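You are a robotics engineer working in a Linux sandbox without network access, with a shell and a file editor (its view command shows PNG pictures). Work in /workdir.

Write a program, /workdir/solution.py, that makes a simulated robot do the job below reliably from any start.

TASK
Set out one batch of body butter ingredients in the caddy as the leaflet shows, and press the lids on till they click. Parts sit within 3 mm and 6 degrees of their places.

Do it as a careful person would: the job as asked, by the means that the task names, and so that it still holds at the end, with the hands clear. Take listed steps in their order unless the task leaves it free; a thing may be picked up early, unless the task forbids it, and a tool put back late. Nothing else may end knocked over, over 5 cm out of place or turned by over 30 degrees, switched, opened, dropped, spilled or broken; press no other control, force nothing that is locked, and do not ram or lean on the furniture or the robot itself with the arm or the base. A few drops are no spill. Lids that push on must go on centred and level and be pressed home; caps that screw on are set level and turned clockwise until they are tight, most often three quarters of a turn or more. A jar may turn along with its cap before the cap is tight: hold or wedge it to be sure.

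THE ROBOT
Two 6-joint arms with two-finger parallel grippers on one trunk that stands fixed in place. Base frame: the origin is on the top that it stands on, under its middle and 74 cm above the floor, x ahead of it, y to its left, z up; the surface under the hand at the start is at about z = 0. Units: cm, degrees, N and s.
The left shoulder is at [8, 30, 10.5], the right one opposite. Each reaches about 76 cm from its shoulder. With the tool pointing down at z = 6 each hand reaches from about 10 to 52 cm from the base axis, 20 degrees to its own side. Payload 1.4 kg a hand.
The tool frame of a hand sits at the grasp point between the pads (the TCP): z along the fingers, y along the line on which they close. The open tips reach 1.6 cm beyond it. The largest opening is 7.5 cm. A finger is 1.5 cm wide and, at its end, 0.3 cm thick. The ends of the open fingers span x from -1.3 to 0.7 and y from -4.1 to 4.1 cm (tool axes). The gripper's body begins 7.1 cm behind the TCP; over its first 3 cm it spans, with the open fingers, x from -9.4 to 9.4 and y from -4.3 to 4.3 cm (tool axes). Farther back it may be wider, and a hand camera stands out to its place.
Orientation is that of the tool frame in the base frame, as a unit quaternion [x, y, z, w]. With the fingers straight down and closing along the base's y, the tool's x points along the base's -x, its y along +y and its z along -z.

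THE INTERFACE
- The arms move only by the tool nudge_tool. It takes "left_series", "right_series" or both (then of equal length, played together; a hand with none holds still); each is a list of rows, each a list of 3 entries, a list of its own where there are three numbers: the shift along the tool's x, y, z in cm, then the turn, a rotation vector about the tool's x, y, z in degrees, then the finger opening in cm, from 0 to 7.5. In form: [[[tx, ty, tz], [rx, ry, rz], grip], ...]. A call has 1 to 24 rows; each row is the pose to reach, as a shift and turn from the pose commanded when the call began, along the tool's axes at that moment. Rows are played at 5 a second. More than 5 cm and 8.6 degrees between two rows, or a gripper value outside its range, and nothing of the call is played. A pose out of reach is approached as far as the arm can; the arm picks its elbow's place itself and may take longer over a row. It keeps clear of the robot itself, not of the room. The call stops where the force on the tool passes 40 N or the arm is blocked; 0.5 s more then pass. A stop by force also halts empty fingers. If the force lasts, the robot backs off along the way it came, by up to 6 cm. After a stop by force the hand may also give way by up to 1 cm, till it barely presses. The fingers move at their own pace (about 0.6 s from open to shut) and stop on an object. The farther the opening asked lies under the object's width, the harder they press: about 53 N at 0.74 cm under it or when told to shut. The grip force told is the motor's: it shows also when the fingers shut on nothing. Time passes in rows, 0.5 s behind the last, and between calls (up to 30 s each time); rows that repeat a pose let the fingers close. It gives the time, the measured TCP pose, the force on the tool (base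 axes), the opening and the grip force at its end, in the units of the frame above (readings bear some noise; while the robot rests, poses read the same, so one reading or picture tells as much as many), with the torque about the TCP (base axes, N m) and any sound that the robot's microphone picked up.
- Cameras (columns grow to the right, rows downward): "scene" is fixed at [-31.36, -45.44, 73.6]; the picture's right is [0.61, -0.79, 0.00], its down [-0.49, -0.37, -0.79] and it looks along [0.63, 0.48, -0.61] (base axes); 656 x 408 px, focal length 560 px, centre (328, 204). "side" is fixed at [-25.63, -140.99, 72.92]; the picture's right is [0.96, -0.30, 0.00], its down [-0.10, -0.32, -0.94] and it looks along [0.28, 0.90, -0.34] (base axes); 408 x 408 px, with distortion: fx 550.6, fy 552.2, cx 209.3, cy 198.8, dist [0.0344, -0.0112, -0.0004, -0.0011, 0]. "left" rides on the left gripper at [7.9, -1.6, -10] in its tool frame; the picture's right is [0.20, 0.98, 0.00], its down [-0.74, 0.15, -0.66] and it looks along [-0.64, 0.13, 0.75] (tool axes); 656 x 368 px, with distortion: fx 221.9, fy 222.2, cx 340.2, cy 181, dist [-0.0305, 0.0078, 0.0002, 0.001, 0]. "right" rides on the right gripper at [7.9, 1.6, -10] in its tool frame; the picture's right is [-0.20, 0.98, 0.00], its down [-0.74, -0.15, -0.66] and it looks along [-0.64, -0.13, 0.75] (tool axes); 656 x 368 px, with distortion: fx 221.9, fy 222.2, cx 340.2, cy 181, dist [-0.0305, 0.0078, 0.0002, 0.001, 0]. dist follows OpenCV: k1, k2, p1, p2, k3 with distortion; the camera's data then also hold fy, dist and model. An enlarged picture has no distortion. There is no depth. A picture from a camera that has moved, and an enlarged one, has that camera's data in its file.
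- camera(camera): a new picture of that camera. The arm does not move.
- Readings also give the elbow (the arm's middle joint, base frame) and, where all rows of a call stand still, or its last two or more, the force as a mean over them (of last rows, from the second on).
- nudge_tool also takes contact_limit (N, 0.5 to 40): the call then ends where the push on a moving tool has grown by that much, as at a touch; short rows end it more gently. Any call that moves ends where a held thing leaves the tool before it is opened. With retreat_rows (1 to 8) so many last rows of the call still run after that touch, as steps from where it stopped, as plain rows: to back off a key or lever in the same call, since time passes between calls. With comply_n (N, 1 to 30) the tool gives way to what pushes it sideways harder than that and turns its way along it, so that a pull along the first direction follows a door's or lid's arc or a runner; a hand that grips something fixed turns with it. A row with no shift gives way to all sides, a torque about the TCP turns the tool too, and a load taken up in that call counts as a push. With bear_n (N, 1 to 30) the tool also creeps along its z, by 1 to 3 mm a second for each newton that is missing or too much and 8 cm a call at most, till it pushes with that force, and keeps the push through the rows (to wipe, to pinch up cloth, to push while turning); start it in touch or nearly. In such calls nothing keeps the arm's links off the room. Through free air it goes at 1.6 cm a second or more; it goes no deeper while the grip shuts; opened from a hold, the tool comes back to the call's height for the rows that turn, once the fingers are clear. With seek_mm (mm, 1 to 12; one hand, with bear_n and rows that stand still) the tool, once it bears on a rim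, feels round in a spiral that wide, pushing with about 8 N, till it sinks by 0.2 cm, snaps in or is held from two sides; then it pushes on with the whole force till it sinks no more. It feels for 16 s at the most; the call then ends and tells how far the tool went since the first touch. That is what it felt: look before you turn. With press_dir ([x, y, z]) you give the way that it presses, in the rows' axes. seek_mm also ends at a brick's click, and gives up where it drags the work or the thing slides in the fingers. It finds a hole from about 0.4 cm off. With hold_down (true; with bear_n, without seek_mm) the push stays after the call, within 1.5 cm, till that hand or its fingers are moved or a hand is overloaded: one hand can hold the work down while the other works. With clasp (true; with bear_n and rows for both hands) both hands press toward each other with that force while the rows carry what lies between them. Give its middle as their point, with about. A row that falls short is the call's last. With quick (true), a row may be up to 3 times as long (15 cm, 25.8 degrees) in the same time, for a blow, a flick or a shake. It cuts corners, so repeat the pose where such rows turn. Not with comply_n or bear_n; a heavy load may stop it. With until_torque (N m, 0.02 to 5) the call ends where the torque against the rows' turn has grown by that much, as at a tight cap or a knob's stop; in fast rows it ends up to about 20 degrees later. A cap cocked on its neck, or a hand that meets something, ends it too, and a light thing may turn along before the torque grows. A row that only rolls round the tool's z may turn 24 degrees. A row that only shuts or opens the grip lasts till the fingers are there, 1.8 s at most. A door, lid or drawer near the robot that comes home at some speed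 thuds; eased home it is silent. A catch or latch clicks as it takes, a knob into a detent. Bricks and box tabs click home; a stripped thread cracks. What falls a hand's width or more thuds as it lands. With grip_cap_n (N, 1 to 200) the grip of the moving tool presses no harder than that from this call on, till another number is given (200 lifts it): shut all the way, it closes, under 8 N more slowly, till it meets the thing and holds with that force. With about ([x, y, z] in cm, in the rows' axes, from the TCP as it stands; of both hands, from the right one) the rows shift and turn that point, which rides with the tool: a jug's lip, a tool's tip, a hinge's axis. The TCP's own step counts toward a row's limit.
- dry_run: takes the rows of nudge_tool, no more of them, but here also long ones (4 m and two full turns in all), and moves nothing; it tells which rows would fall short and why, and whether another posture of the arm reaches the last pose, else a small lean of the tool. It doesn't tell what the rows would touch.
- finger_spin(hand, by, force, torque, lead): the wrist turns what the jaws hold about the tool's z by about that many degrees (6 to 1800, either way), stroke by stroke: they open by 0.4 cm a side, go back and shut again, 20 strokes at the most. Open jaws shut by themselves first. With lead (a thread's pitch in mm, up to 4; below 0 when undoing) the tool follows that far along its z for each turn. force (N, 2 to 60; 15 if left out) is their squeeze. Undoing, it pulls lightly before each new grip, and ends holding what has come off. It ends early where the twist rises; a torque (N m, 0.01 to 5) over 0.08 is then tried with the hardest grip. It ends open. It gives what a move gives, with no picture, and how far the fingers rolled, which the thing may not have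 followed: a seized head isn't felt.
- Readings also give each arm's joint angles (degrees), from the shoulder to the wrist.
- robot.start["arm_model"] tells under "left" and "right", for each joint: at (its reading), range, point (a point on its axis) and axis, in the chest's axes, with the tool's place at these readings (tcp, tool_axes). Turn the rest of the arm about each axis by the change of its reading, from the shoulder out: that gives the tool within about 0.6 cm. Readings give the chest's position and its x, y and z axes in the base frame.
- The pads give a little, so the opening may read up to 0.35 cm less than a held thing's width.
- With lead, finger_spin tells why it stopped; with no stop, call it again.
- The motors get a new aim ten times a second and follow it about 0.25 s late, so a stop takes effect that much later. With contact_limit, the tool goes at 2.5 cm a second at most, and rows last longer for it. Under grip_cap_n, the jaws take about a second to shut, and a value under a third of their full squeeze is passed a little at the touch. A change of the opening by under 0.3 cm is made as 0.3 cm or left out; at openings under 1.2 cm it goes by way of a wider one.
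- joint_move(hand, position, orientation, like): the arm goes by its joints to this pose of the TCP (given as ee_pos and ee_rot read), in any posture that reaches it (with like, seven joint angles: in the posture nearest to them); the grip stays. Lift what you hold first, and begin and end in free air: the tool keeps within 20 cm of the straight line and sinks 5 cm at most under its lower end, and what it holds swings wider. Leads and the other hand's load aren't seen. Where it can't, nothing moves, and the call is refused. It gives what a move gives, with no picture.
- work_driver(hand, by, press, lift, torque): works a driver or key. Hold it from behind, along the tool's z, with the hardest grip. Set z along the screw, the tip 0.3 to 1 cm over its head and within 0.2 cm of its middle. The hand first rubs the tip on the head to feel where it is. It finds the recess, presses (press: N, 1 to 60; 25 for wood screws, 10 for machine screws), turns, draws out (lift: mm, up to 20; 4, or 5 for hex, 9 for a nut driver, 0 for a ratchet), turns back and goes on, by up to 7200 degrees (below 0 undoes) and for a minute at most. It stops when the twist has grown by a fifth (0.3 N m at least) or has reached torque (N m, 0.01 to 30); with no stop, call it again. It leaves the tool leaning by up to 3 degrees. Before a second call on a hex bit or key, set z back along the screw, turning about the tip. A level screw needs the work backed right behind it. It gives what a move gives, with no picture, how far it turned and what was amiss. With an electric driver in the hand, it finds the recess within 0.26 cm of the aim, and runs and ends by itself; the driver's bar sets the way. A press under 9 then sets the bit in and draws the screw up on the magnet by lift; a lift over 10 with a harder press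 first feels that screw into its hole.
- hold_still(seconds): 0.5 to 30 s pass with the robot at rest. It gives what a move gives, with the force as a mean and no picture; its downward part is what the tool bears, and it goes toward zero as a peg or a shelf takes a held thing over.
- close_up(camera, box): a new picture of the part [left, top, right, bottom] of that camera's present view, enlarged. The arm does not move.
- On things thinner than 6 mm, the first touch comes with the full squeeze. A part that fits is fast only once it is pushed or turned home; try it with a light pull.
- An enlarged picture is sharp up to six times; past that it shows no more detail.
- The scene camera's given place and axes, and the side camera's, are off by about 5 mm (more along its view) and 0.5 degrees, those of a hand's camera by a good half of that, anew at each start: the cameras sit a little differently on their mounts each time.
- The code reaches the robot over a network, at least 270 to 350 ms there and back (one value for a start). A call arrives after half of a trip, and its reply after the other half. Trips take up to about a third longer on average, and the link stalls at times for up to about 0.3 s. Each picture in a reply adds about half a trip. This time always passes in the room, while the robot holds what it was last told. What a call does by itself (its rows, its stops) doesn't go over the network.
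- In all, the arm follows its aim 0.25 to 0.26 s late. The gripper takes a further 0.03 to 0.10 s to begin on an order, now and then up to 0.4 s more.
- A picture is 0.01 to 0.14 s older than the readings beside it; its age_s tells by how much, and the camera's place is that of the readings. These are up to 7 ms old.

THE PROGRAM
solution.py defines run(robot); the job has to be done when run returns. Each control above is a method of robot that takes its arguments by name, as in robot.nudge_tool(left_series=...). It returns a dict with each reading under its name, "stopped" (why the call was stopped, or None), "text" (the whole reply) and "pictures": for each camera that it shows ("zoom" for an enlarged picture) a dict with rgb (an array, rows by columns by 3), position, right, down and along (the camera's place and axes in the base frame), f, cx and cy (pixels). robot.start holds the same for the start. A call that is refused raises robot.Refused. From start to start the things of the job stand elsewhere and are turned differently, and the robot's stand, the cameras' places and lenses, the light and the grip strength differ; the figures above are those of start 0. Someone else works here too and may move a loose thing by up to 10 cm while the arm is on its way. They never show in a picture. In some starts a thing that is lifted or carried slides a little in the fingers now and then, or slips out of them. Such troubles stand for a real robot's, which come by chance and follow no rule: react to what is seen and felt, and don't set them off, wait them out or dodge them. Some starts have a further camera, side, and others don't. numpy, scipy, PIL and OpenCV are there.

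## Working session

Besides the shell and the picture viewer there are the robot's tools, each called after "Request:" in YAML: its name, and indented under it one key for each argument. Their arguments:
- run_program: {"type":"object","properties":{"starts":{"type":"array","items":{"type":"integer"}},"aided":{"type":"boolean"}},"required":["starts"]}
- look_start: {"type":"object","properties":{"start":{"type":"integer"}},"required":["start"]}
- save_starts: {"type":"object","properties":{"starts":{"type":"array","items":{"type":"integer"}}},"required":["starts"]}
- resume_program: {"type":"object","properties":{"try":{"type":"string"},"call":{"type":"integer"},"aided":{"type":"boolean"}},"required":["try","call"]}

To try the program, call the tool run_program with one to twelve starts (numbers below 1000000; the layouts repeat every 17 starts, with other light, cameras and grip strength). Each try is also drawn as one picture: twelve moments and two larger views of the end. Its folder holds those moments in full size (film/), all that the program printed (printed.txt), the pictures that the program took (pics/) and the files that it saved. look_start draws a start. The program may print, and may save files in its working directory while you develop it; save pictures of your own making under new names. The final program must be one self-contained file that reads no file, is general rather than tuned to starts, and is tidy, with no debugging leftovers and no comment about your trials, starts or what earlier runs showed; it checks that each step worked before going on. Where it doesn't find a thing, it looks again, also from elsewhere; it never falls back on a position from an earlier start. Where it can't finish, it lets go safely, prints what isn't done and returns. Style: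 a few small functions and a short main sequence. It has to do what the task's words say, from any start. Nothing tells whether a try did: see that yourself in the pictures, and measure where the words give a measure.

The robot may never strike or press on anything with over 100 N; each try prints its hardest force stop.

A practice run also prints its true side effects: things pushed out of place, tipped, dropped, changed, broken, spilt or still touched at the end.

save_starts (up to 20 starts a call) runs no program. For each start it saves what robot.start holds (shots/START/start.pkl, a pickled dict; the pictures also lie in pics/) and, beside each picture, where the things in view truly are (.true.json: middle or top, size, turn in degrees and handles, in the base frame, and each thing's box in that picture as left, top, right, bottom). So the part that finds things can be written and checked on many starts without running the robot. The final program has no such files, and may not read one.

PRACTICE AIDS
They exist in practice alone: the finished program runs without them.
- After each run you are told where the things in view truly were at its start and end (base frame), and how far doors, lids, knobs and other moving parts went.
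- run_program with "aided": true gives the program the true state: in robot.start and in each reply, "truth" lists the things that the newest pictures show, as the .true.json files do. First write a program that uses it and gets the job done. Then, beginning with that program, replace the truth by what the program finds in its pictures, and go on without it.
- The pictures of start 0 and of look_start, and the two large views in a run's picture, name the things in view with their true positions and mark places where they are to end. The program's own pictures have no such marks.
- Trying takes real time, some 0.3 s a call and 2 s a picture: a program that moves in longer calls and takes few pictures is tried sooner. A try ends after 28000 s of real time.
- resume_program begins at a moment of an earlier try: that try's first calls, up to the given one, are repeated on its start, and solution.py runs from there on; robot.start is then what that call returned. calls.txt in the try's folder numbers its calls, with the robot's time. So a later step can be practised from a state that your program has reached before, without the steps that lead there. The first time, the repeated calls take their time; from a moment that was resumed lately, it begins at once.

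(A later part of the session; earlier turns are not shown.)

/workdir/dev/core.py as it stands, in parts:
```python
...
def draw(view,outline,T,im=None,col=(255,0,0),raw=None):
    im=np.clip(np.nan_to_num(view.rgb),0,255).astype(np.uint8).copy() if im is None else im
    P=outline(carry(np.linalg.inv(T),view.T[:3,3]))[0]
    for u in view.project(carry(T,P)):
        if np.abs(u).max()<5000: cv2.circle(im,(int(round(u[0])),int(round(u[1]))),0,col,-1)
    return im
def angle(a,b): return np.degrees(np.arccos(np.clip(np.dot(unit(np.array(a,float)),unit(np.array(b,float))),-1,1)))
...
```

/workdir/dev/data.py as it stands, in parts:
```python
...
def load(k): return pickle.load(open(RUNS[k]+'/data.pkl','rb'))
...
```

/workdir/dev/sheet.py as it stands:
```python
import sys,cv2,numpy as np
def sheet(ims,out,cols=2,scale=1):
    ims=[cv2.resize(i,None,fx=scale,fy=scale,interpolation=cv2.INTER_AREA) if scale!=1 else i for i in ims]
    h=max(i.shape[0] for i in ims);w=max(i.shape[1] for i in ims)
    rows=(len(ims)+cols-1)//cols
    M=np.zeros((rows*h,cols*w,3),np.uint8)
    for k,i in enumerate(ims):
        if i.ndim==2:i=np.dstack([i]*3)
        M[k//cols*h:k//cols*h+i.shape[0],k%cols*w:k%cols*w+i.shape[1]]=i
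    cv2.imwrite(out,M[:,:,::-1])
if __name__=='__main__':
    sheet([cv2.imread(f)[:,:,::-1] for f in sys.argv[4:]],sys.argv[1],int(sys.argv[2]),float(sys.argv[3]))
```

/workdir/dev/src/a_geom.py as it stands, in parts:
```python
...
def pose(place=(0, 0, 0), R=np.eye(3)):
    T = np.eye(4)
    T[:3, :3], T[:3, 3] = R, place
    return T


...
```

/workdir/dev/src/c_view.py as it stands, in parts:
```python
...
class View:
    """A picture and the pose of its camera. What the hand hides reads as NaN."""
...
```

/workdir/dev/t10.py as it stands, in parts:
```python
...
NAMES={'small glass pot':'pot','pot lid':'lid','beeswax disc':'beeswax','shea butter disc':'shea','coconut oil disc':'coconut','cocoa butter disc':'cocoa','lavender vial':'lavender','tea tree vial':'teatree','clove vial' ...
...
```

```bash
cd /workdir/dev; cat src/e_room.py src/f_plan.py src/g_survey.py core.py
```

```text
def solid(T, height, radius=0.0, half=(0, 0)):
    """An upright prism on the pose T: a cylinder, a box or a box with round corners."""
    return np.r_[np.linalg.inv(T)[:3].ravel(), height, radius, half]


def clearance(solids, balls):
    """The least gap between any of the solids and any of the balls (x, y, z, radius)."""
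    frames, sizes = solids[:, :12].reshape(-1, 3, 4), solids[:, 12:, None]
    local = frames[:, :, :3] @ balls[:, :3].T + frames[:, :, 3:]
    side = np.linalg.norm(np.maximum(np.abs(local[:, :2]) - sizes[:, 2:], 0), axis=1) - sizes[:, 1]
    up = np.maximum(-local[:, 2], local[:, 2] - sizes[:, 0])
    return (np.hypot(np.maximum(side, 0), np.maximum(up, 0)) - balls[:, 3]).min()


def carry_balls(T, balls):
    return np.c_[carry(T, balls[:, :3]), balls[:, 3]]


def hand_balls(arm, opening):
    """Balls that cover the hand with a margin, in the tool's axes."""
    balls = [(*(a + share * (b - a)), 0.2 + 0.3 * share) for finger in hand_pieces(opening)[:2] for a, b in zip(*finger)
             for share in (0, 0.1, 0.2, 0.35, 0.5, 0.75, 1)]
    balls += [(x, y, -7.4, 1.9) for x in (-8, -4.4, -0.8) for y in (-3.2, 0, 3.2)]
    balls += [(-4.4, 0, z, 3.8) for z in (-11, -14, -17)]
    lens = arm.camera[:3, 3]
    return np.array(balls + [(2, lens[1] / 3, -10.5, 1.7), (5, lens[1] * 2 / 3, -11, 1.7), (*(lens + [0.3, 0, -0.8]), 2.3)])


def wrist_balls(arm, tool):
    """Balls that cover the wrist's motors."""
    q = arm.chain.inverse(tool)
    wrist = pose(carry(tool, arm.chain.cross), turn(q[0] * UP) @ turn([0, q[1:4].sum() - np.pi, 0]))
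    return carry_balls(wrist, np.array([(6.5, 0, 0, 4.7), (5, 0, 5, 4.0), (0, 0, 7.4, 5.0)]))


def arm_solids(arm, tool):
    """An arm's foot, upper arm and shoulder, with the margin that the robot itself keeps."""
    q = arm.chain.inverse(tool)
    shoulder = pose(arm.chain.base, turn(q[0] * UP)) @ pose([arm.chain.links[0], 0, 0], turn([0, q[1], 0]))
    return [solid(pose(arm.chain.base * [1, 1, 0]), 9, 4.3), solid(shoulder, arm.chain.links[1], 2.1, (1.2, 2.0)),
            solid(shoulder @ pose([0, 4.2, 0], turn([np.pi / 2, 0, 0])), 8.4, 4.2)]


TRUNK = [solid(pose(), 4.5, 5.3), solid(pose(), 11, 4.0), solid(pose([0, 0, 8], turn([0, -0.33, 0])), 60, 2.8)]

Shape = namedtuple("Shape", "radius height hold squeeze")  # hold: the height at which the pads take it
POT, DISC, LID, VIAL = Shape(2.3, 3.8, 2.9, 20), Shape(1.8, 1.5, 1.4, 6), Shape(2.6, 1.3, 1.15, 30), Shape(1.45, 7.0, 3.8, 20)
SHAPES = dict(pot=POT, lid=LID, beeswax=DISC, shea=DISC, coconut=DISC, cocoa=DISC, lavender=VIAL, teatree=VIAL, clove=VIAL)


class Part:
    """A round thing. Its pose T has the origin in the middle of its foot and z along its axis."""

    def __init__(self, kind, T):
        self.kind, self.shape, self.T = kind, SHAPES[kind], T

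    @property
    def middle(self):
        return carry(self.T, self.shape.height / 2 * UP)

    def balls(self):
        return np.array([(0, 0, z, self.shape.radius + 0.3) for z in np.linspace(0.7, self.shape.height - 0.7, 3)])


def standing(place, axis=UP):
    """A round thing's pose from its foot and axis."""
    normal = np.cross(UP, axis)
    return pose(place, turn(unit(normal) * np.arctan2(np.linalg.norm(normal), axis[2])))


class Room:
    """What is known of the bench."""

    def __init__(self, arms, caddy, board, leaflet):
        self.arms, self.caddy, self.board, self.leaflet, self.parts = arms, caddy, board, leaflet, []

    def solids(self, arm, but=()):
        """What that arm has to keep clear of; the first three are the tops on which things stand."""
        other = self.arms[arm is self.arms[0]]
        fixed = [solid(pose(-5 * UP), 5, 200), solid(self.board, BOARD_TOP, 0, BOARD[1::2]),
                 solid(self.caddy @ pose(-2.5 * UP), 2.5, 0, CADDY[1::2]),
                 solid(self.leaflet @ pose(R=turn([0, 0.6, 0])) @ pose([3.5, 0, 0]), 33, 0, (3, 22)),
                 solid(other.tool @ pose([-2, 0, -28]), 30, 11)]
        loose = [solid(p.T, p.shape.height, p.shape.radius + 0.2) for p in self.parts if p not in but]
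        return np.array(fixed + arm_solids(other, other.tool) + TRUNK + loose)
RISE = 4.0  # the straight way down to a grasp or a seat
TRAVEL = 10.0  # the height that the hand and its load keep on their way
LEANS = range(-90, 91, 10)
READY = np.radians([0, -15, 105, 76, 90, 0])
Stance = namedtuple("Stance", "cost tool")


def slack(arm, T):
    """Degrees that the joints have left at the tool pose T; below zero where it is out of reach."""
    q = np.array([arm.inverse(T), arm.chain.inverse(T)])
    stretch = (q[:, 2].min() + arm.chain.crook) / 2 - 0.1
    return np.degrees(min(stretch, np.min(q - arm.chain.limits[0]), np.min(arm.chain.limits[1] - q)))


def held_at(shape, lean):
    """The part's pose in the tool's axes when the fingers lean by so many degrees to its axis."""
    R = turn([0, -np.radians(lean), 0]) @ DOWN
    return np.linalg.inv(pose(shape.hold * UP - 0.9 * R[:, 2], R))


def way_out(tool):
    """The direction nearest to straight up that runs along the pads."""
    return unit(UP - tool[2, 1] * tool[:3, 1])


def gap_at(arm, tool, balls, solids):
    balls = carry_balls(tool, balls)
    return min(clearance(solids, np.vstack([balls, wrist_balls(arm, tool)])), clearance(np.array(arm_solids(arm, tool)), balls))


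def stance(arm, held, T, opening, solids, like=None):
    """The best tool pose that has the held part at T, of all turns about its axis; None if there is none."""
    balls, best = hand_balls(arm, opening), None
    for yaw in np.radians(np.arange(0, 360, 10)):
        tool = T @ pose(R=turn(yaw * UP)) @ np.linalg.inv(held)
        way = [pose(way_out(tool) * rise) @ tool for rise in (0, RISE / 2, RISE)]
        spare = -1 if tool[2, 2] > -0.45 or slack(arm, tool) < 2 else min(slack(arm, tool), slack(arm, way[2]))
        if spare < 2:
            continue
        q = arm.inverse(tool)
        cost = 6 / spare + q[5] ** 2 * 0.3 + (q[4] - np.pi / 2) ** 2 + 6 * tool[2, 1] ** 2 + 2 * (1 + tool[2, 2])
        cost += 0 if like is None else 6 * np.linalg.norm(turn_of(tool[:3, :3] @ like[:3, :3].T))
        if best and cost > best.cost or clearance(solids[:3], carry_balls(tool, balls)) <= 0:
            continue
        gap = min(gap_at(arm, step, balls, solids[3:]) for step in way)
        cost += 0.5 / (gap + 0.15) if gap > 0 else np.inf
        if cost < (best.cost if best else np.inf):
            best = Stance(cost, tool)
    return best


def lifted(arm, q, height):
    """Joints that have the tool so much higher, leaning it outward as far as its reach asks."""
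    T = pose(height * UP) @ arm.forward(q)
    for lean in np.radians(np.arange(0, 60, 3)):
        leaning = nudged(T, np.r_[0, 0, 0, lean * np.sin(q[0]), -lean * np.cos(q[0]), 0])
        if slack(arm, leaning) > 1:
            return arm.inverse(leaning)
    return np.clip(q - [0, height / 45, 0, 0, 0, 0], *arm.chain.limits)


def lowest(tool, balls):
    return (carry(tool, balls[:, :3])[:, 2] - balls[:, 3]).min()


def way_to(arm, tool, balls, solids):
    """Joints that lead up, across and down to the tool pose with the most room to spare."""
    ends, best = (arm.q, arm.inverse(tool)), (-np.inf, None)
    for extra in (0, 3, 7):
        first, last = (lifted(arm, q, max(0, TRAVEL + extra - lowest(arm.forward(q), balls))) for q in ends)
        drawn_in = np.r_[(first[0] + last[0]) / 2, READY[1:]]
        for corners in ([first, last], [first, drawn_in, last]):
            steps = np.vstack([np.linspace(a, b, 12) for a, b in zip(corners, corners[1:])])
            gap = min(gap_at(arm, arm.forward(q), balls, solids) for q in steps)
            if gap > best[0] + 0.2:
                best = gap, [*corners, ends[1]]
            if best[0] > 1.2:
                return best
    return best
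# Joint angles of the left arm from which it sees the bench; the right arm's are mirrored.
LOOKOUTS = np.radians([(10, 15, 78, 82, 90, 0), (40, -20, 113, 78, 90, 0), (0, -20, 113, 78, 90, 0), (-35, 18, 74, 82, 90, 0),
                       (-50, -20, 113, 78, 90, 0), (-55, -15, 108, 82, 95, 80), (-60, -20, 113, 80, 85, -90), (15, -15, 108, 82, 85, -80)])
PARKED = np.radians([45, -30, 120, 78, 90, 0])


def mirrored(arm, q):
    return q if arm.side == "left" else q * [-1, 1, 1, 1, -1, -1] + [0, 0, 0, 0, np.pi, 0]


def pictures_all_round(arm):
    shots = []
    for q in LOOKOUTS:
        arm.follow([mirrored(arm, q)])
        shots.append(arm.snap())
    arm.follow([mirrored(arm, PARKED)])
    return shots


def first_survey(arms):
    """Calibrates both arms against the caddy; gives the room and the views of it."""
    shots, sightings, caddy = {}, [], None
    for arm in arms:
        shots[arm] = pictures_all_round(arm)
        balance_colours(arm, [shot[0] for shot in shots[arm]])
        calibrate_camera(arm, [shot[0] for shot in shots[arm]])
        for shot in shots[arm][3:] + shots[arm][:3]:
            view = arm.view(*shot)
            found = find_caddy(view, caddy)
            if found is not None:
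                caddy = found
                sightings.append((arm, shot[1], np.linalg.inv(view.T) @ found))
    caddy, _ = calibrate_arms(arms, sightings, caddy)
    views = [arm.view(*shot) for arm in arms for shot in shots[arm]]
    return Room(arms, caddy, *find_board_and_leaflet(views)), views
import glob,os,pickle,sys,time
os.environ.setdefault('OPENBLAS_NUM_THREADS','1')
for _f in sorted(glob.glob('/workdir/dev/src/*.py')): exec(compile(open(_f).read(),_f,'exec'))
np.set_printoptions(suppress=True,linewidth=220,precision=2)
from sheet import sheet
def camT(p): return pose(p['position'],Rotation.from_matrix(np.array([p['right'],p['down'],p['along']]).T).as_matrix())
def draw(view,outline,T,im=None,col=(255,0,0),raw=None):
    im=np.clip(np.nan_to_num(view.rgb),0,255).astype(np.uint8).copy() if im is None else im
    P=outline(carry(np.linalg.inv(T),view.T[:3,3]))[0]
    for u in view.project(carry(T,P)):
        if np.abs(u).max()<5000: cv2.circle(im,(int(round(u[0])),int(round(u[1]))),0,col,-1)
    return im
def angle(a,b): return np.degrees(np.arccos(np.clip(np.dot(unit(np.array(a,float)),unit(np.array(b,float))),-1,1)))
def draw_solids(view,solids,im,col=(255,0,0)):
    for s in solids:
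        T=np.linalg.inv(np.vstack([s[:12].reshape(3,4),[0,0,0,1]]));h,r,a,b=s[12:]
        t=np.linspace(0,2*np.pi,33)+.01;ring=np.c_[r*np.cos(t)+a*np.sign(np.cos(t)),r*np.sin(t)+b*np.sign(np.sin(t)),0*t]
        U=[np.clip(view.project(carry(T,ring+[0,0,z])),-3000,3000).astype(np.int32) for z in (0,h)]
        cv2.polylines(im,U,True,col);cv2.polylines(im,[cv2.convexHull(np.vstack(U))],True,col)
    return im
def draw_balls(view,balls,im,col=(0,255,0)):
    for b in balls: cv2.circle(im,tuple(view.project(b[:3]).astype(int)),int(b[3]*view.scale(b[:3])),col)
    return im
def up(p,k,box):
    p=dict(p);x0,y0,x1,y1=box
    p['rgb']=cv2.resize(p['rgb'][y0:y1,x0:x1],None,fx=k,fy=k,interpolation=cv2.INTER_CUBIC);p['f']*=k;p['cx']=(p['cx']-x0+.5)*k-.5;p['cy']=(p['cy']-y0+.5)*k-.5
    return p
def dataset(n):
    import data,types
    D=data.load(n);cal=pickle.load(open('/workdir/dev/cal.pkl','rb'))[n]
    arms=[Arm(types.SimpleNamespace(start=D['start']),s) for s in('left','right')]
    for A,c in zip(arms,cal['arms']): A.offsets,A.shift,A.camera=c;balance_colours(A,[s for s in D['S'] if s['side']==A.side and s['f']<300])
    V=[]
    for s in D['S']:
        A=arms[s['side']=='right'];v=A.view(s,A.chain.inverse(s['T']),7.5);v.tag=(s['side'][0],s['view']);V.append(v)
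    return arms,cal['caddy'],V,data.truth(n)
```

```bash
cd /workdir; cat solution.py; cat dev/data.py dev/mock.py dev/sheet.py dev/t10.py dev/t11.py; ls runs; du -sh runs; df -h . | tail -1
```

```text
import sys; sys.path.insert(0,'/workdir/dev')
from t10 import *
import data,re
INV={v:k for k,v in NAMES.items()}
def run(robot):
    n=int(re.search(r'start(\d+)',os.getcwd()).group(1))%17 if 'start' in os.getcwd() else 0
    arms=[Arm(robot,s) for s in('left','right')];PICS=[]
    if 'start' in os.getcwd(): room,views=first_survey(arms)
    else: room=Room(arms,pose([35.6,19,3.5],turn(-np.pi/2*UP)),pose([32.6,19,0]),pose([49,0,0]));[pictures_all_round(a) for a in arms]
    T,yb=data.truth(n);room.parts=true_parts(T,room.board)
    def log(tag,A):
        r=A.reply;s=A.side
        print(tag,'t',r['time_s'],'z',A.tool[:3,3],'F',r[s+'_force'],'op',r[s+'_opening'],r[s+'_finger_force'],r['stopped'],[l for l in r['text'].split('\n') if not re.match(r'(left|right)[_ ]|chest|time_s',l)])
    def sense(A,kind,guess,tag):
        for pt in (guess,None):
            v=A.look(pt);tr=A.reply.get('truth') or []
            PICS.append(dict(rgb=np.clip(np.nan_to_num(v.rgb),0,255).astype('u1'),nan=np.packbits(np.isnan(v.rgb[...,0])),f=v.f,cx=v.centre[0],cy=v.centre[1],T=v.T,tool=A.tool,opening=A.opening,kind=kind,tag=tag,truth=tr,guess=guess,side=A.side))
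        tr=tr if isinstance(tr,list) else tr.get('things',[])
        c=[t for t in tr if t['name']==INV[kind]]
        if not c: print('not seen');return guess
        t=min(c,key=lambda t:np.linalg.norm(t['centre']-guess));print('   ',tag,kind,t['centre'],'tilt',t['tilt'],'guess',guess);return np.array(t['centre'])
    def do(kind,seat,hover,mode):
        S=SHAPES[kind];opts=[];op=2*S.radius
        for p in room.parts:
            if p.kind!=kind or p.tilt>6 or getattr(p,'done',0):continue
            for A in arms:
                so=room.solids(A,[p]+[x for x in room.parts if getattr(x,'done',0) and np.linalg.norm(x.T[:2,3]-carry(room.caddy,seat)[:2])<1])
                for lean in (0,10,20,30):
                    h=held_at(S,lean);a=stance(A,h,p.T,op+2,so);b=a and stance(A,h,room.caddy@pose(seat),op+1,so)
                    if b:opts.append((a.cost+b.cost,p,A,lean,a,b,so))
        _,p,A,lean,a,b,so=min(opts,key=lambda o:o[0]);print('==',kind,p.middle,A.side,lean)
        for B in arms:
            if B is not A and np.abs(B.q-mirrored(B,PARKED)).max()>.1: B.follow(way_to(B,B.forward(mirrored(B,PARKED)),hand_balls(B,7.5),room.solids(B))[1])
        g,w=way_to(A,pose(6*UP)@a.tool,hand_balls(A,op+2),room.solids(A));A.follow(w,grip=op+2);sense(A,kind,p.middle,'hover')
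        A.line(pose(1.8*UP)@a.tool);sense(A,kind,p.middle,'near');A.line(a.tool,1,contact_limit=10);log('down',A);A.line(a.tool,1);print('err',A.tool[:3,3]-a.tool[:3,3])
        A.fingers(0,grip_cap_n=S.squeeze);log('shut',A);held=np.linalg.inv(A.tool)@p.T;mid=lambda:carry(A.tool@held,S.height/2*UP)
        A.line(pose(4*UP)@A.tool);log('lift',A);sense(A,kind,mid(),'lifted')
        tool=b.tool@held_at(S,lean);tool=pose(hover*UP)@tool@np.linalg.inv(held_at(S,lean))
        g,w=way_to(A,pose(1.5*UP)@tool,np.vstack([hand_balls(A,op),carry_balls(held,p.balls())]),room.solids(A,[p]));A.follow(w);A.line(tool,1)
        cad=np.array([t for t in T if 'caddy' in t['name']][0]['centre']);want=carry(room.caddy,seat)+(S.height/2+hover)*UP;want[:2]+=cad[:2]-room.caddy[:2,3]
        for i in range(4):
            e=want-sense(A,kind,mid(),'servo')
            if np.linalg.norm(e[:2])<.09 and abs(e[2])<.2:break
            A.line(pose(e)@A.tool,1)
        goal=pose(-(hover+mode[1])*UP)@A.tool
        A.line(goal,.4,contact_limit=mode[2]);log('set',A);print('short',A.tool[:3,3]-goal[:3,3]);sense(A,kind,mid(),'set')
        if mode[0]=='press':
            d=(A.tool[:3,:3].T@-UP).tolist()
            for f in (8,15,28):
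                A.play([A.q]*8,bear_n=f,press_dir=d);log(f'bear{f}',A)
            sense(A,kind,mid(),'pressed')
        m=mid();A.fingers(op+1);log('open',A);A.line(pose(4*UP)@A.tool);c=sense(A,kind,m,'after');p.done=1;p.T=pose(c-S.height/2*UP)
    try:
        do('pot',(0,3.6,-1.3),1.8,('set',.6,8))
        do('pot',(8.2,3.6,-1.3),1.8,('set',.6,8))
        do('shea',(0,3.6,2.3),.6,('drop',0,8))
        do('shea',(0,3.6,2.3),.6,('drop',0,8))
        do('coconut',(8.2,3.6,2.3),.6,('drop',0,8))
        do('lid',(0,3.6,1.7),1.2,('press',.2,8))
        do('teatree',(9.5,-4.2,-1.3),1.8,('set',.6,8))
    finally: pickle.dump(PICS,open('pics.pkl','wb'))
import pickle,json,glob,numpy as np
RUNS=sorted(glob.glob('/workdir/runs/01[01]_start*'))
def load(k): return pickle.load(open(RUNS[k]+'/data.pkl','rb'))
def truth(n):
    T={}
    for f in glob.glob(f'/workdir/shots/{n%17}/pics/*.true.json'):
        for t in json.load(open(f))['things']: T[(t['name'],tuple(np.round(t['centre'])))]=t
    T=list(T.values());yb=[0,0,0,0,0][0]
    yb=[19,-1,-1,-1,29,-1,-1,9,-1,-1,4,-1,4,-1,9,9,29][n%17]
    extra=[('clove vial',[21.6,yb+8.5,4.5]),('cocoa butter disc',[36.6,yb+20,1.8]),('cocoa butter disc',[44.1,yb+27.5,1.8])]
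    if n%17==3: extra.append(('pot lid',[17.4,-22,1.7]))
    if n%17==16: extra.append(('coconut oil disc',[28.3,63.1,1.4]))
    for nm,c in extra:
        if not any(t['name']==nm and np.linalg.norm(np.subtract(t['centre'],c))<1 for t in T):T.append(dict(name=nm,centre=c,tilt=0))
    return T,yb
from vis import *
class Mock:
    class Refused(Exception):pass
    def __init__(s,n):
        s.start=pickle.load(open(f'/workdir/shots/{n%17}/start.pkl','rb'));s.r={k:v for k,v in s.start.items()};s.n=0;s.t=0
        s.T={k:pose(s.r[k+'_ee_pos'],Rot.from_quat(s.r[k+'_ee_rot']).as_matrix()) for k in('left','right')}
        s.K={k:Kin(s.start,k) for k in s.T};s.q={k:s.K[k].q0 for k in s.T}
    def nudge_tool(s,**kw):
        for k in s.T:
            rows=kw.get(k+'_series')
            if not rows:continue
            assert len(rows)<=24;s.t+=len(rows)*.2+1
            pp=np.zeros(6)
            for r in rows:
                v=np.r_[r[0],r[1]];assert np.linalg.norm((v-pp)[:3])<=5 and np.linalg.norm((v-pp)[3:])<=8.6,(v,pp);pp=v
                T=s.T[k]@pose(v[:3],rv(np.radians(v[3:])));s.q[k],ok=s.K[k].ik(T,s.q[k]);assert ok,np.degrees(s.q[k])
            s.T[k]=T;s.r[k+'_ee_pos']=T[:3,3].tolist();s.r[k+'_ee_rot']=Rot.from_matrix(T[:3,:3]).as_quat().tolist()
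            s.r[k+'_joint angles']=np.insert(np.degrees(s.q[k]),2,0).tolist();s.r[k+'_opening']=rows[-1][2]
        return dict(s.r)
    def dry_run(s,**kw):return dict(text='short')
    def hold_still(s,**kw):return dict(s.r)
    def camera(s,camera):return dict(pictures=s.start["pictures"])
    def close_up(s,camera,box):
        assert all(0<=b for b in box);return dict(pictures=dict(zoom=s.start['pictures'][camera]))
if __name__=='__main__':
    import runpy,sys
    os.chdir('/tmp')
    for n in sys.argv[1:]:
        m=Mock(int(n));runpy.run_path('/workdir/solution.py')['run'](m);print('ok',m.t)
import sys,cv2,numpy as np
def sheet(ims,out,cols=2,scale=1):
    ims=[cv2.resize(i,None,fx=scale,fy=scale,interpolation=cv2.INTER_AREA) if scale!=1 else i for i in ims]
    h=max(i.shape[0] for i in ims);w=max(i.shape[1] for i in ims)
    rows=(len(ims)+cols-1)//cols
    M=np.zeros((rows*h,cols*w,3),np.uint8)
    for k,i in enumerate(ims):
        if i.ndim==2:i=np.dstack([i]*3)
        M[k//cols*h:k//cols*h+i.shape[0],k%cols*w:k%cols*w+i.shape[1]]=i
    cv2.imwrite(out,M[:,:,::-1])
if __name__=='__main__':
    sheet([cv2.imread(f)[:,:,::-1] for f in sys.argv[4:]],sys.argv[1],int(sys.argv[2]),float(sys.argv[3]))
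from core import *
R=pickle.load(open('/workdir/dev/room.pkl','rb'))
NAMES={'small glass pot':'pot','pot lid':'lid','beeswax disc':'beeswax','shea butter disc':'shea','coconut oil disc':'coconut','cocoa butter disc':'cocoa','lavender vial':'lavender','tea tree vial':'teatree','clove vial':'clove'}
def true_parts(T,board):
    P=[]
    for t in T:
        if t['name'] not in NAMES: continue
        k=NAMES[t['name']];c=np.array(t['centre']);tilt=np.radians(t['tilt']);ax=UP
        if t['tilt']>60: ax=np.array([-1.,0,0])
        elif t['tilt']>3:
            l=carry(np.linalg.inv(board),c);e=np.abs(l[:2])-[16,33];j=e.argmax();d=np.zeros(3);d[j]=np.sign(l[j]);ax=np.cos(tilt)*UP+np.sin(tilt)*d
        p=Part(k,standing(c-ax*SHAPES[k].height/2,ax));p.tilt=t['tilt'];P.append(p)
    return P
def world(n):
    arms,caddy,V,(T,yb)=dataset(n);room=Room(arms,caddy,pose([32.6,yb,0]),R[n][1]);room.parts=true_parts(T,room.board);return room,V
SEAT={'pot':[(-8.2,3.6,-1.3),(0,3.6,-1.3),(8.2,3.6,-1.3)],'beeswax':[(-8.2,3.6,2.2)],'shea':[(0,3.6,2.2)],'coconut':[(8.2,3.6,2.2)],'lid':[(-8.2,3.6,1.6),(0,3.6,1.6),(8.2,3.6,1.6)],'lavender':[(-9.5,-4.2,-1.3)],'teatree':[(9.5,-4.2,-1.3)]}
if __name__=='__main__':
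  for n in range(17):
    room,V=world(n);t=time.time();o=[]
    for p in room.parts:
        if p.kind not in SEAT:continue
        S=room.solids([p]);best=(np.inf,);picks=[]
        for A in room.arms:
            for lean in LEANS:
                if lean>30 and p.shape is not VIAL:continue
                h=held_at(p.shape,lean);a=stance(A,h,p.T,2*p.shape.radius+2,S)
                if not a:continue
                picks.append(A.side[0]+str(lean))
                for seat in SEAT[p.kind]:
                    b=stance(A,h,room.caddy@pose(seat),2*p.shape.radius+1,S)
                    if b and a.cost+b.cost<best[0]:best=(a.cost+b.cost,A.side[0]+str(lean))
        if best[0]>5: o.append(f'{p.kind}{p.middle[:2].round()}t{p.tilt} {best[0]:.1f} {best[1:]} {picks if best[0]>99 else ""}')
    print(n,round(time.time()-t),' | '.join(o))
from t10 import *
for n in range(17):
    room,V=world(n);t=time.time();o=[]
    for A in room.arms:A.q=mirrored(A,PARKED)
    for p in room.parts:
        if p.kind not in SEAT:continue
        best=(np.inf,);picks=[]
        for A in room.arms:
            S=room.solids(A,[p])
            if np.linalg.norm(p.middle-A.chain.base)>62:continue
            for lean in LEANS:
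                h=held_at(p.shape,lean);a=stance(A,h,p.T,2*p.shape.radius+1.4,S)
                if not a:continue
                picks.append(f'{A.side[0]}{lean}:{a.cost:.0f}')
                for seat in SEAT[p.kind][:1]:
                    b=stance(A,h,room.caddy@pose(seat),2*p.shape.radius+1,S)
                    if b and a.cost+b.cost<best[0]:best=(a.cost+b.cost,A.side[0]+str(lean))
        if best[0]>6: o.append(f'{p.kind}{p.middle[:2].round()}t{p.tilt} {best[0]:.1f} {best[1:]} {picks if best[0]>99 else ""}')
    print(n,round(time.time()-t),' | '.join(o))
002_start0
003_start0
004_start0
004_start17
005_start15
006_start0
007_start0
009_start106
010_start119
010_start120
010_start121
010_start122
010_start123
010_start124
010_start125
010_start126
010_start127
010_start128
010_start129
010_start130
011_start131
011_start132
011_start133
011_start134
011_start135
012_start1
012_start18
013_start9
014_start17
1.6G	runs
/dev/vda        252G  3.1G   79G   4% /
```

```bash
cd /workdir; ls runs/014_start17 runs/014_start17/pics | head -60; cat shots/0/pics/000_scene.true.json | head -c 2500; ls shots/0 shots/0/pics
```

```text
runs/014_start17:
calls.txt
film
film.png
pics
pics.pkl
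printed.txt
solution.py

runs/014_start17/pics:
000_left.json
000_left.png
000_right.json
000_right.png
000_scene.json
000_scene.png
000_side.json
000_side.png
002_zoom.json
002_zoom.png
004_zoom.json
004_zoom.png
007_zoom.json
007_zoom.png
009_zoom.json
009_zoom.png
012_zoom.json
012_zoom.png
014_zoom.json
014_zoom.png
018_zoom.json
018_zoom.png
021_zoom.json
021_zoom.png
025_zoom.json
025_zoom.png
028_zoom.json
028_zoom.png
031_zoom.json
031_zoom.png
033_zoom.json
033_zoom.png
036_zoom.json
036_zoom.png
038_zoom.json
038_zoom.png
042_zoom.json
042_zoom.png
045_zoom.json
045_zoom.png
051_zoom.json
051_zoom.png
052_zoom.json
052_zoom.png
055_zoom.json
055_zoom.png
056_zoom.json
056_zoom.png
062_zoom.json
062_zoom.png
{"time_s": 0.0, "things": [{"name": "ingredient caddy", "centre": [35.6, 19.0, 2.3], "size": [25.6, 14.0, 2.5], "yaw": -90.0, "tilt": 0, "foot_top_z": [1.0, 3.5], "box": [203, 163, 341, 250]}, {"name": "small glass pot", "centre": [45.2, -1.4, 2.9], "size": [4.6, 4.6, 3.8], "yaw": -88.0, "tilt": 0, "foot_top_z": [1.0, 4.8], "box": [368, 200, 392, 229]}, {"name": "small glass pot", "centre": [33.6, -0.5, 2.9], "size": [4.6, 4.6, 3.8], "yaw": -90.0, "tilt": 0, "foot_top_z": [1.0, 4.8], "box": [330, 228, 355, 257]}, {"name": "small glass pot", "centre": [9.7, -8.3, 1.9], "size": [4.6, 4.6, 3.8], "yaw": -28.0, "tilt": 0, "foot_top_z": [0.0, 3.8], "box": [279, 331, 309, 370]}, {"name": "beeswax disc", "centre": [38.1, 45.8, 1.8], "size": [3.6, 3.6, 1.5], "yaw": 1.0, "tilt": 0, "foot_top_z": [1.0, 2.5], "box": [184, 152, 200, 165]}, {"name": "shea butter disc", "centre": [44.1, 39.0, 1.8], "size": [3.6, 3.6, 1.5], "yaw": -90.0, "tilt": 0, "foot_top_z": [1.0, 2.5], "box": [223, 150, 239, 163]}, {"name": "shea butter disc", "centre": [28.9, 51.3, 1.8], "size": [3.6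, 3.6, 1.5], "yaw": -21.0, "tilt": 0, "foot_top_z": [1.0, 2.5], "box": [142, 161, 154, 175]}, {"name": "coconut oil disc", "centre": [16.8, 41.8, 1.8], "size": [3.6, 3.6, 1.5], "yaw": 47.0, "tilt": 0, "foot_top_z": [1.1, 2.6]}, {"name": "coconut oil disc", "centre": [31.9, 44.5, 1.8], "size": [3.6, 3.6, 1.5], "yaw": -113.0, "tilt": 0, "foot_top_z": [1.0, 2.5], "box": [167, 165, 184, 179]}, {"name": "lavender vial", "centre": [18.4, 5.9, 4.5], "size": [2.9, 2.9, 7.0], "yaw": -25.0, "tilt": 0, "foot_top_z": [1.1, 8.0], "box": [253, 250, 272, 288]}, {"name": "tea tree vial", "centre": [24.7, 19.4, 4.5], "size": [2.9, 2.9, 7.0], "yaw": -176.0, "tilt": 0, "foot_top_z": [1.0, 8.0], "box": [224, 204, 241, 239]}, {"name": "pot lid", "centre": [43.6, -13.9, 1.7], "size": [5.2, 5.2, 1.3], "yaw": -103.0, "tilt": 0, "foot_top_z": [1.0, 2.3], "box": [416, 237, 440, 261]}, {"name": "pot lid", "centre": [33.6, -9.3, 1.7], "size": [5.2, 5.2, 1.3], "yaw": -90.0, "tilt": 0, "foot_top_z": [1.0, 2.3], "box": [367, 256, 396, 281]}, {"name": "pot lid", "centre": [25.5, -0.5, 1.7], "size": [5.2, 5.2, 1.3], "yaw": -29.0, "tilt": 0, "foot_top_z": [1.0, 2.4], "box": [302, 261, 331, 286]}, {"name": "cocoa butter disc", "centre": [36.6, 39.0, 1.8], "size": [3.6, 3.6, 1.5], "yaw": -90.0, "tilt": 0, "foot_top_z": [1.0, 2.5], "box": [199, 164, 216, 178]}, {"name": "guest towel", "centre": [29.6, -30.3, 1.9], "corners": [[18.6, -41.2, shots/0:
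pics
start.pkl

shots/0/pics:
000_left.json
000_left.png
000_left.true.json
000_right.json
000_right.png
000_right.true.json
000_scene.json
000_scene.png
000_scene.true.json
000_side.json
000_side.png
000_side.true.json
```

```bash
cd /workdir/dev; cat > t12.py <<'E'
from core import *
P=pickle.load(open('/workdir/runs/014_start17/pics.pkl','rb'))
for i,p in enumerate(P):
    if i%2==0: print(i,p['kind'],p['tag'],p['rgb'].shape,round(p['f']),end=' | ')
sel=[i for i,p in enumerate(P) if i%2==0 and p['tag'] in('hover','lifted')]
sheet([cv2.resize(P[i]['rgb'],(400,308),interpolation=cv2.INTER_AREA) for i in sel],'/workdir/v/a.png',4)
E
python3 t12.py
```

```text
0 pot hover (373, 656, 3) 832 | 2 pot near (373, 656, 3) 701 | 4 pot lifted (373, 656, 3) 657 | 6 pot servo (373, 656, 3) 657 | 8 pot servo (373, 656, 3) 657 | 10 pot servo (373, 656, 3) 657 | 12 pot servo (373, 656, 3) 657 | 14 pot set (373, 656, 3) 657 | 16 pot after (373, 656, 3) 771 | 18 pot hover (373, 656, 3) 794 | 20 pot near (373, 656, 3) 689 | 22 pot lifted (373, 656, 3) 657 | 24 pot servo (373, 656, 3) 657 | 26 pot servo (373, 656, 3) 657 | 28 pot servo (373, 656, 3) 657 | 30 pot servo (373, 656, 3) 657 | 32 pot set (373, 656, 3) 657 | 34 pot after (373, 656, 3) 729 | 36 shea hover (373, 656, 3) 774 | 38 shea near (373, 656, 3) 695 | 40 shea lifted (373, 656, 3) 652 | 42 shea servo (373, 656, 3) 652 | 44 shea servo (373, 656, 3) 652 | 46 shea servo (373, 656, 3) 652 | 48 shea servo (373, 656, 3) 652 | 50 shea set (373, 656, 3) 652 | 52 shea after (373, 656, 3) 735 | 54 shea hover (373, 656, 3) 781 | 56 shea near (373, 656, 3) 683 | 58 shea lifted (373, 656, 3) 652 | 60 shea servo (373, 656, 3) 652 | 62 shea servo (373, 656, 3) 652 | 64 shea set (373, 656, 3) 652 | 66 shea after (373, 656, 3) 736 | 68 coconut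 hover (373, 656, 3) 774 | 70 coconut near (373, 656, 3) 689 | 72 coconut lifted (373, 656, 3) 647 | 74 coconut servo (373, 656, 3) 647 | 76 coconut servo (373, 656, 3) 647 | 78 coconut servo (373, 656, 3) 647 | 80 coconut servo (373, 656, 3) 647 | 82 coconut set (373, 656, 3) 647 | 84 coconut after (373, 656, 3) 730 | 86 lid hover (373, 656, 3) 779 | 88 lid near (373, 656, 3) 683 | 90 lid lifted (373, 656, 3) 642 | 92 lid servo (373, 656, 3) 642 | 94 lid servo (373, 656, 3) 642 | 96 lid servo (373, 656, 3) 642 | 98 lid servo (373, 656, 3) 642 | 100 lid set (373, 656, 3) 642 | 102 lid pressed (373, 656, 3) 642 | 104 lid after (373, 656, 3) 693 | 106 teatree hover (373, 656, 3) 808 | 108 teatree near (373, 656, 3) 696 | 110 teatree lifted (373, 656, 3) 642 | 112 teatree servo (373, 656, 3) 642 | 114 teatree servo (373, 656, 3) 642 | 116 teatree set (373, 656, 3) 642 | 118 teatree after (373, 656, 3) 758 | 
```

View /workdir/v/a.png

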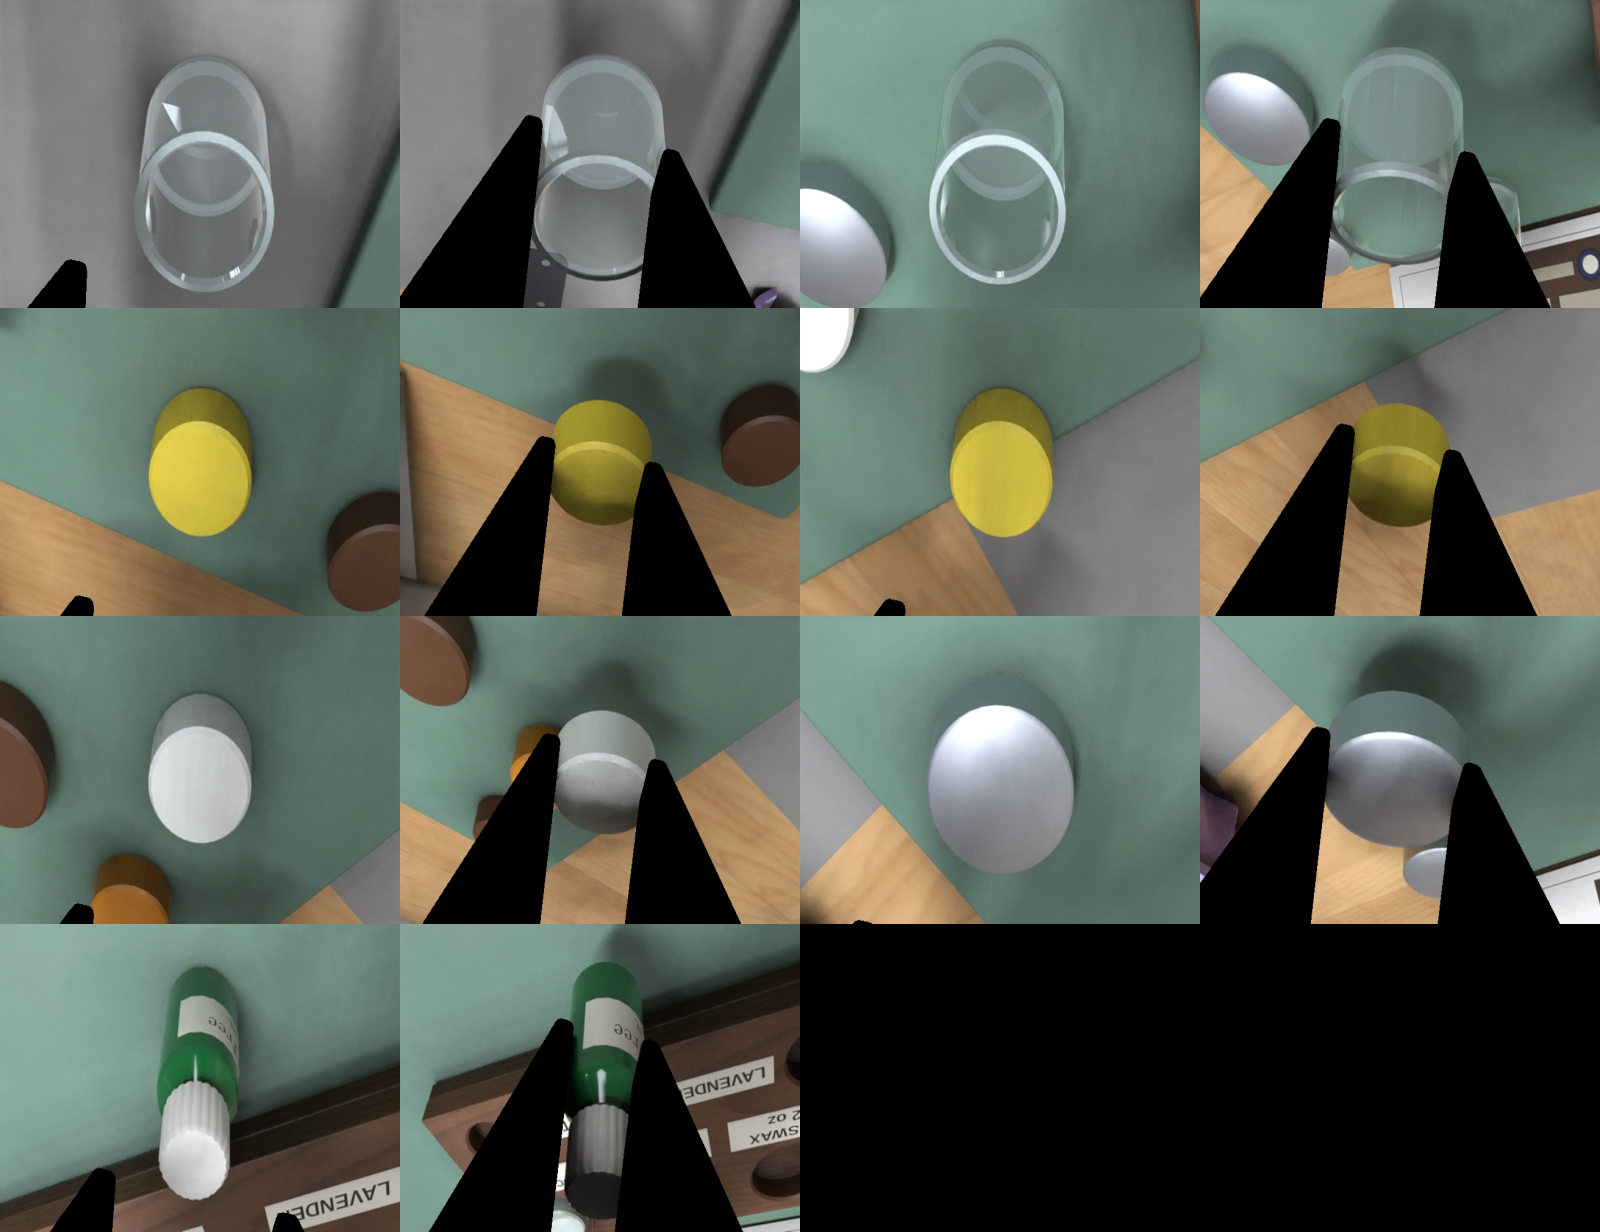

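```bash
cd /workdir/dev; cat > t12.py <<'E'
from core import *
P=pickle.load(open('/workdir/runs/014_start17/pics.pkl','rb'))
sel=[0,18,12,16,50,66,84,98,104,106,114,118]
sheet([P[i]['rgb'][:,130:530] for i in sel],'/workdir/v/a.png',4)
E
python3 t12.py
```

```text
(no output)
```

View /workdir/v/a.png

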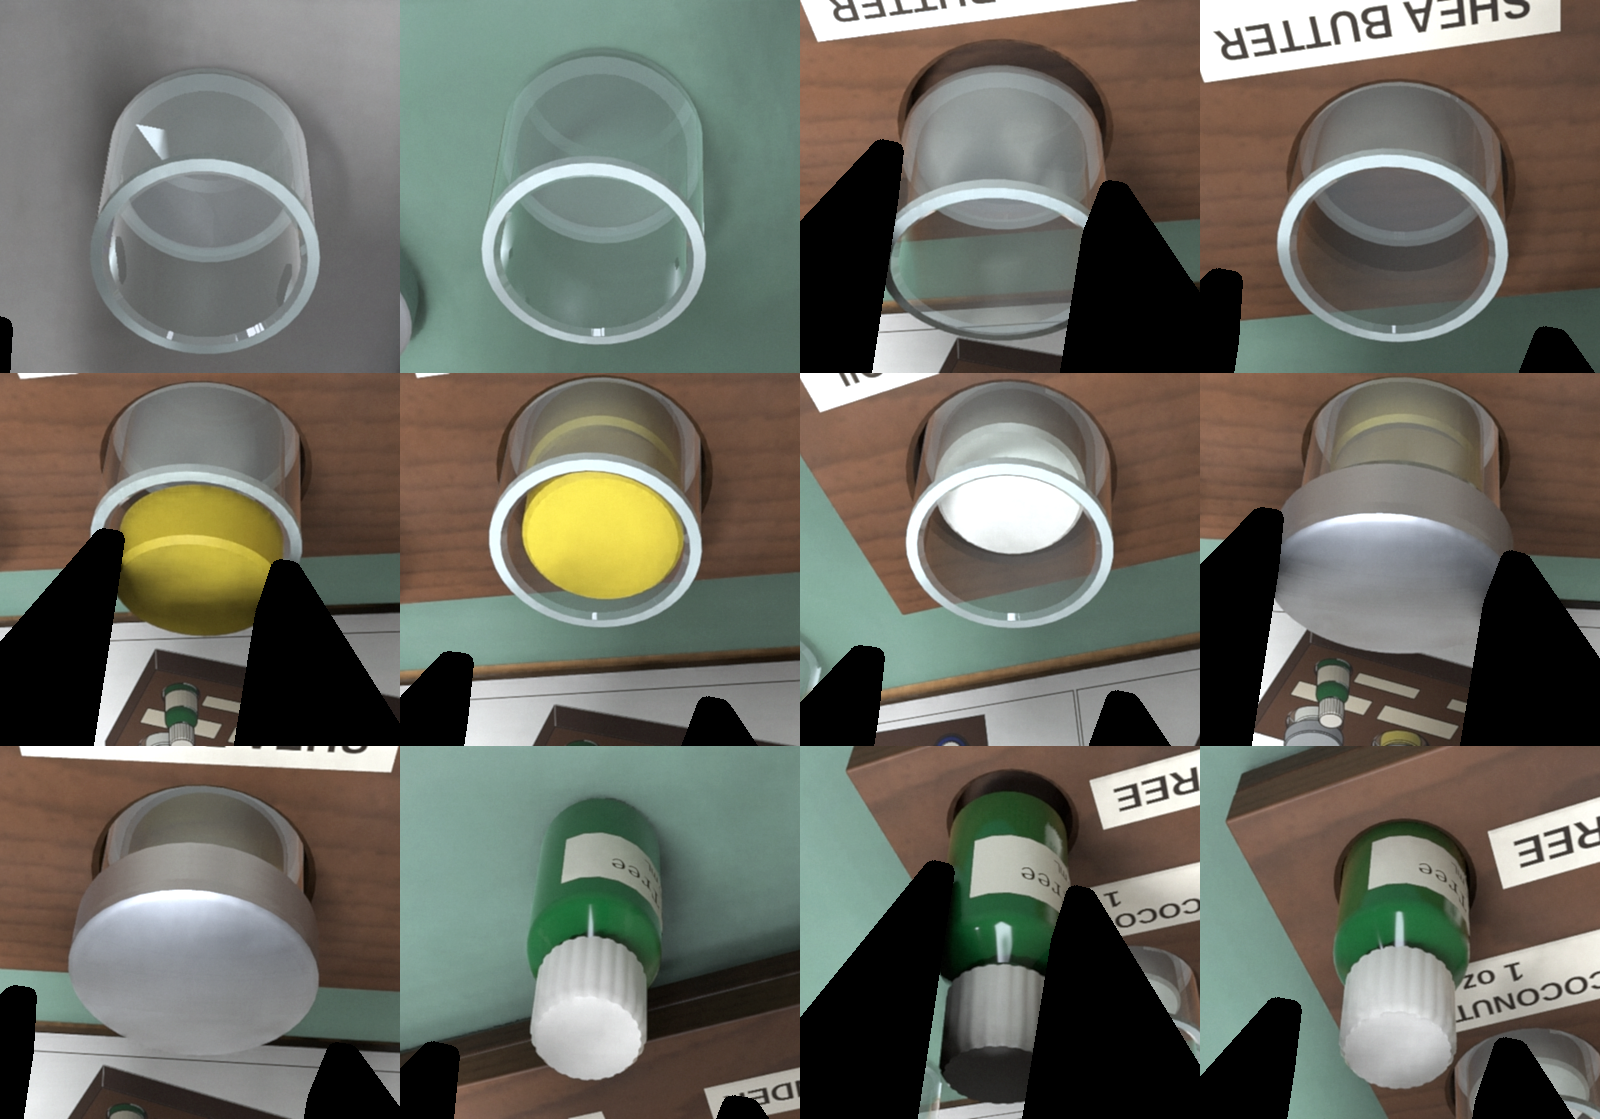

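```bash
cd /workdir/dev; cat > t13.py <<'E'
from t10 import *
P=pickle.load(open('/workdir/runs/014_start17/pics.pkl','rb'))
INV={v:k for k,v in NAMES.items()}
def pview(p):
    v=View(p,p['T']);v.rgb[np.unpackbits(p['nan'])[:v.rgb[...,0].size].reshape(v.rgb.shape[:2])>0]=np.nan;return v
def ptruth(p):
    c=[t for t in p['truth'] if t['name']==INV[p['kind']]];t=min(c,key=lambda t:np.linalg.norm(t['centre']-p['guess']))
    return pose(np.array(t['centre'])-SHAPES[p['kind']].height/2*UP),t['tilt']
def outline_of(rings,walls,n=72):
    a=np.arange(n)*2*np.pi/n;out=np.c_[np.cos(a),np.sin(a),0*a];along=np.cross(UP,out)
    def f(eye):
        Ps,Ts,I=[],[],[]
        for i,(r,z,face) in enumerate(rings):
            seen=(out@eye>r)|(face*(eye[2]-z)>=0)
            Ps.append(r*out[seen]+z*UP);Ts.append(along[seen]);I+=[i]*seen.sum()
        for j,(r,z0,z1) in enumerate(walls):
            d=np.hypot(*eye[:2])
            if d>r:
                for s in(-1,1):
                    b=np.arctan2(eye[1],eye[0])+s*np.arccos(r/d);zs=np.linspace(z0,z1,int((z1-z0)*4)+3)[1:-1]
                    Ps.append(np.c_[0*zs+r*np.cos(b),0*zs+r*np.sin(b),zs]);Ts.append(np.tile(-s*UP,(len(zs),1)));I+=[10+j]*len(zs)
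        f.I=np.array(I);return np.vstack(Ps),np.vstack(Ts),np.zeros(len(I))
    return f
M={POT:outline_of([(2.3,3.8,1),(2.0,3.8,1),(2.3,0,-1),(2.0,.4,0)],[(2.3,0,3.8)]),
   DISC:outline_of([(1.8,1.4,1),(1.75,0,-1)],[(1.8,0,1.4)]),
   LID:outline_of([(2.6,1.3,1),(2.6,0,-1)],[(2.6,0,1.3)]),
   VIAL:outline_of([(1.0,7,1),(1.0,5,-1),(1.4,0,-1)],[(1.45,0,4),(1.0,5,7)])}
if __name__=='__main__':
    ims=[]
    for i in [0,18,12,16,36,68,44,72,86,88,98,104,106,108,114,118]:
        p=P[i];v=pview(p);T,tilt=ptruth(p);o=M[SHAPES[p['kind']]]
        T2,sh,se=fit(v,o,T,(.5,.1),(.5,.3,.15,.08,.05))
        print(i,p['kind'],p['tag'],(T2[:3,3]-T[:3,3]),'tilt %.1f'%angle(T2[:3,2],UP),tilt,'%.2f %.2f'%(sh,se))
        ims.append(draw(v,o,T2)[:,130:530])
    sheet(ims,'/workdir/v/a.png',4)
E
python3 t13.py
```

```text
0 pot hover [ 0.23 -0.54 -0.07] tilt 4.3 0 0.28 1.00
18 pot hover [ 0.23 -0.19  0.07] tilt 0.8 0 0.46 1.00
12 pot servo [ 0.2  -0.05 -0.02] tilt 1.8 2 0.45 0.74
16 pot after [ 0.16 -0.07  0.08] tilt 1.8 0 0.41 1.00
36 shea hover [0.03 0.02 0.  ] tilt 0.4 0 0.77 1.00
68 coconut hover [-0.01 -0.02  0.01] tilt 0.3 0 0.78 1.00
44 shea servo [-0.09 -0.04  0.12] tilt 1.6 1 0.65 0.68
72 coconut lifted [ 0.28  0.   -0.05] tilt 1.6 0 0.67 0.63
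86 lid hover [ 0.15 -0.14  0.13] tilt 0.6 0 0.62 1.00
88 lid near [ 0.07 -0.17  0.11] tilt 0.7 0 0.72 1.00
98 lid servo [ 0.15  0.03 -0.13] tilt 0.4 1 0.67 0.68
104 lid after [ 0.18 -0.05 -0.04] tilt 1.9 0 0.45 1.00
106 teatree hover [-0.05 -0.08  0.05] tilt 0.2 0 0.46 1.00
108 teatree near [ 0.02 -0.09  0.01] tilt 0.2 0 0.44 1.00
114 teatree servo [ 0.25 -0.14 -0.05] tilt 0.2 0 0.58 0.69
118 teatree after [ 0.04 -0.06  0.14] tilt 0.4 0 0.42 1.00
```

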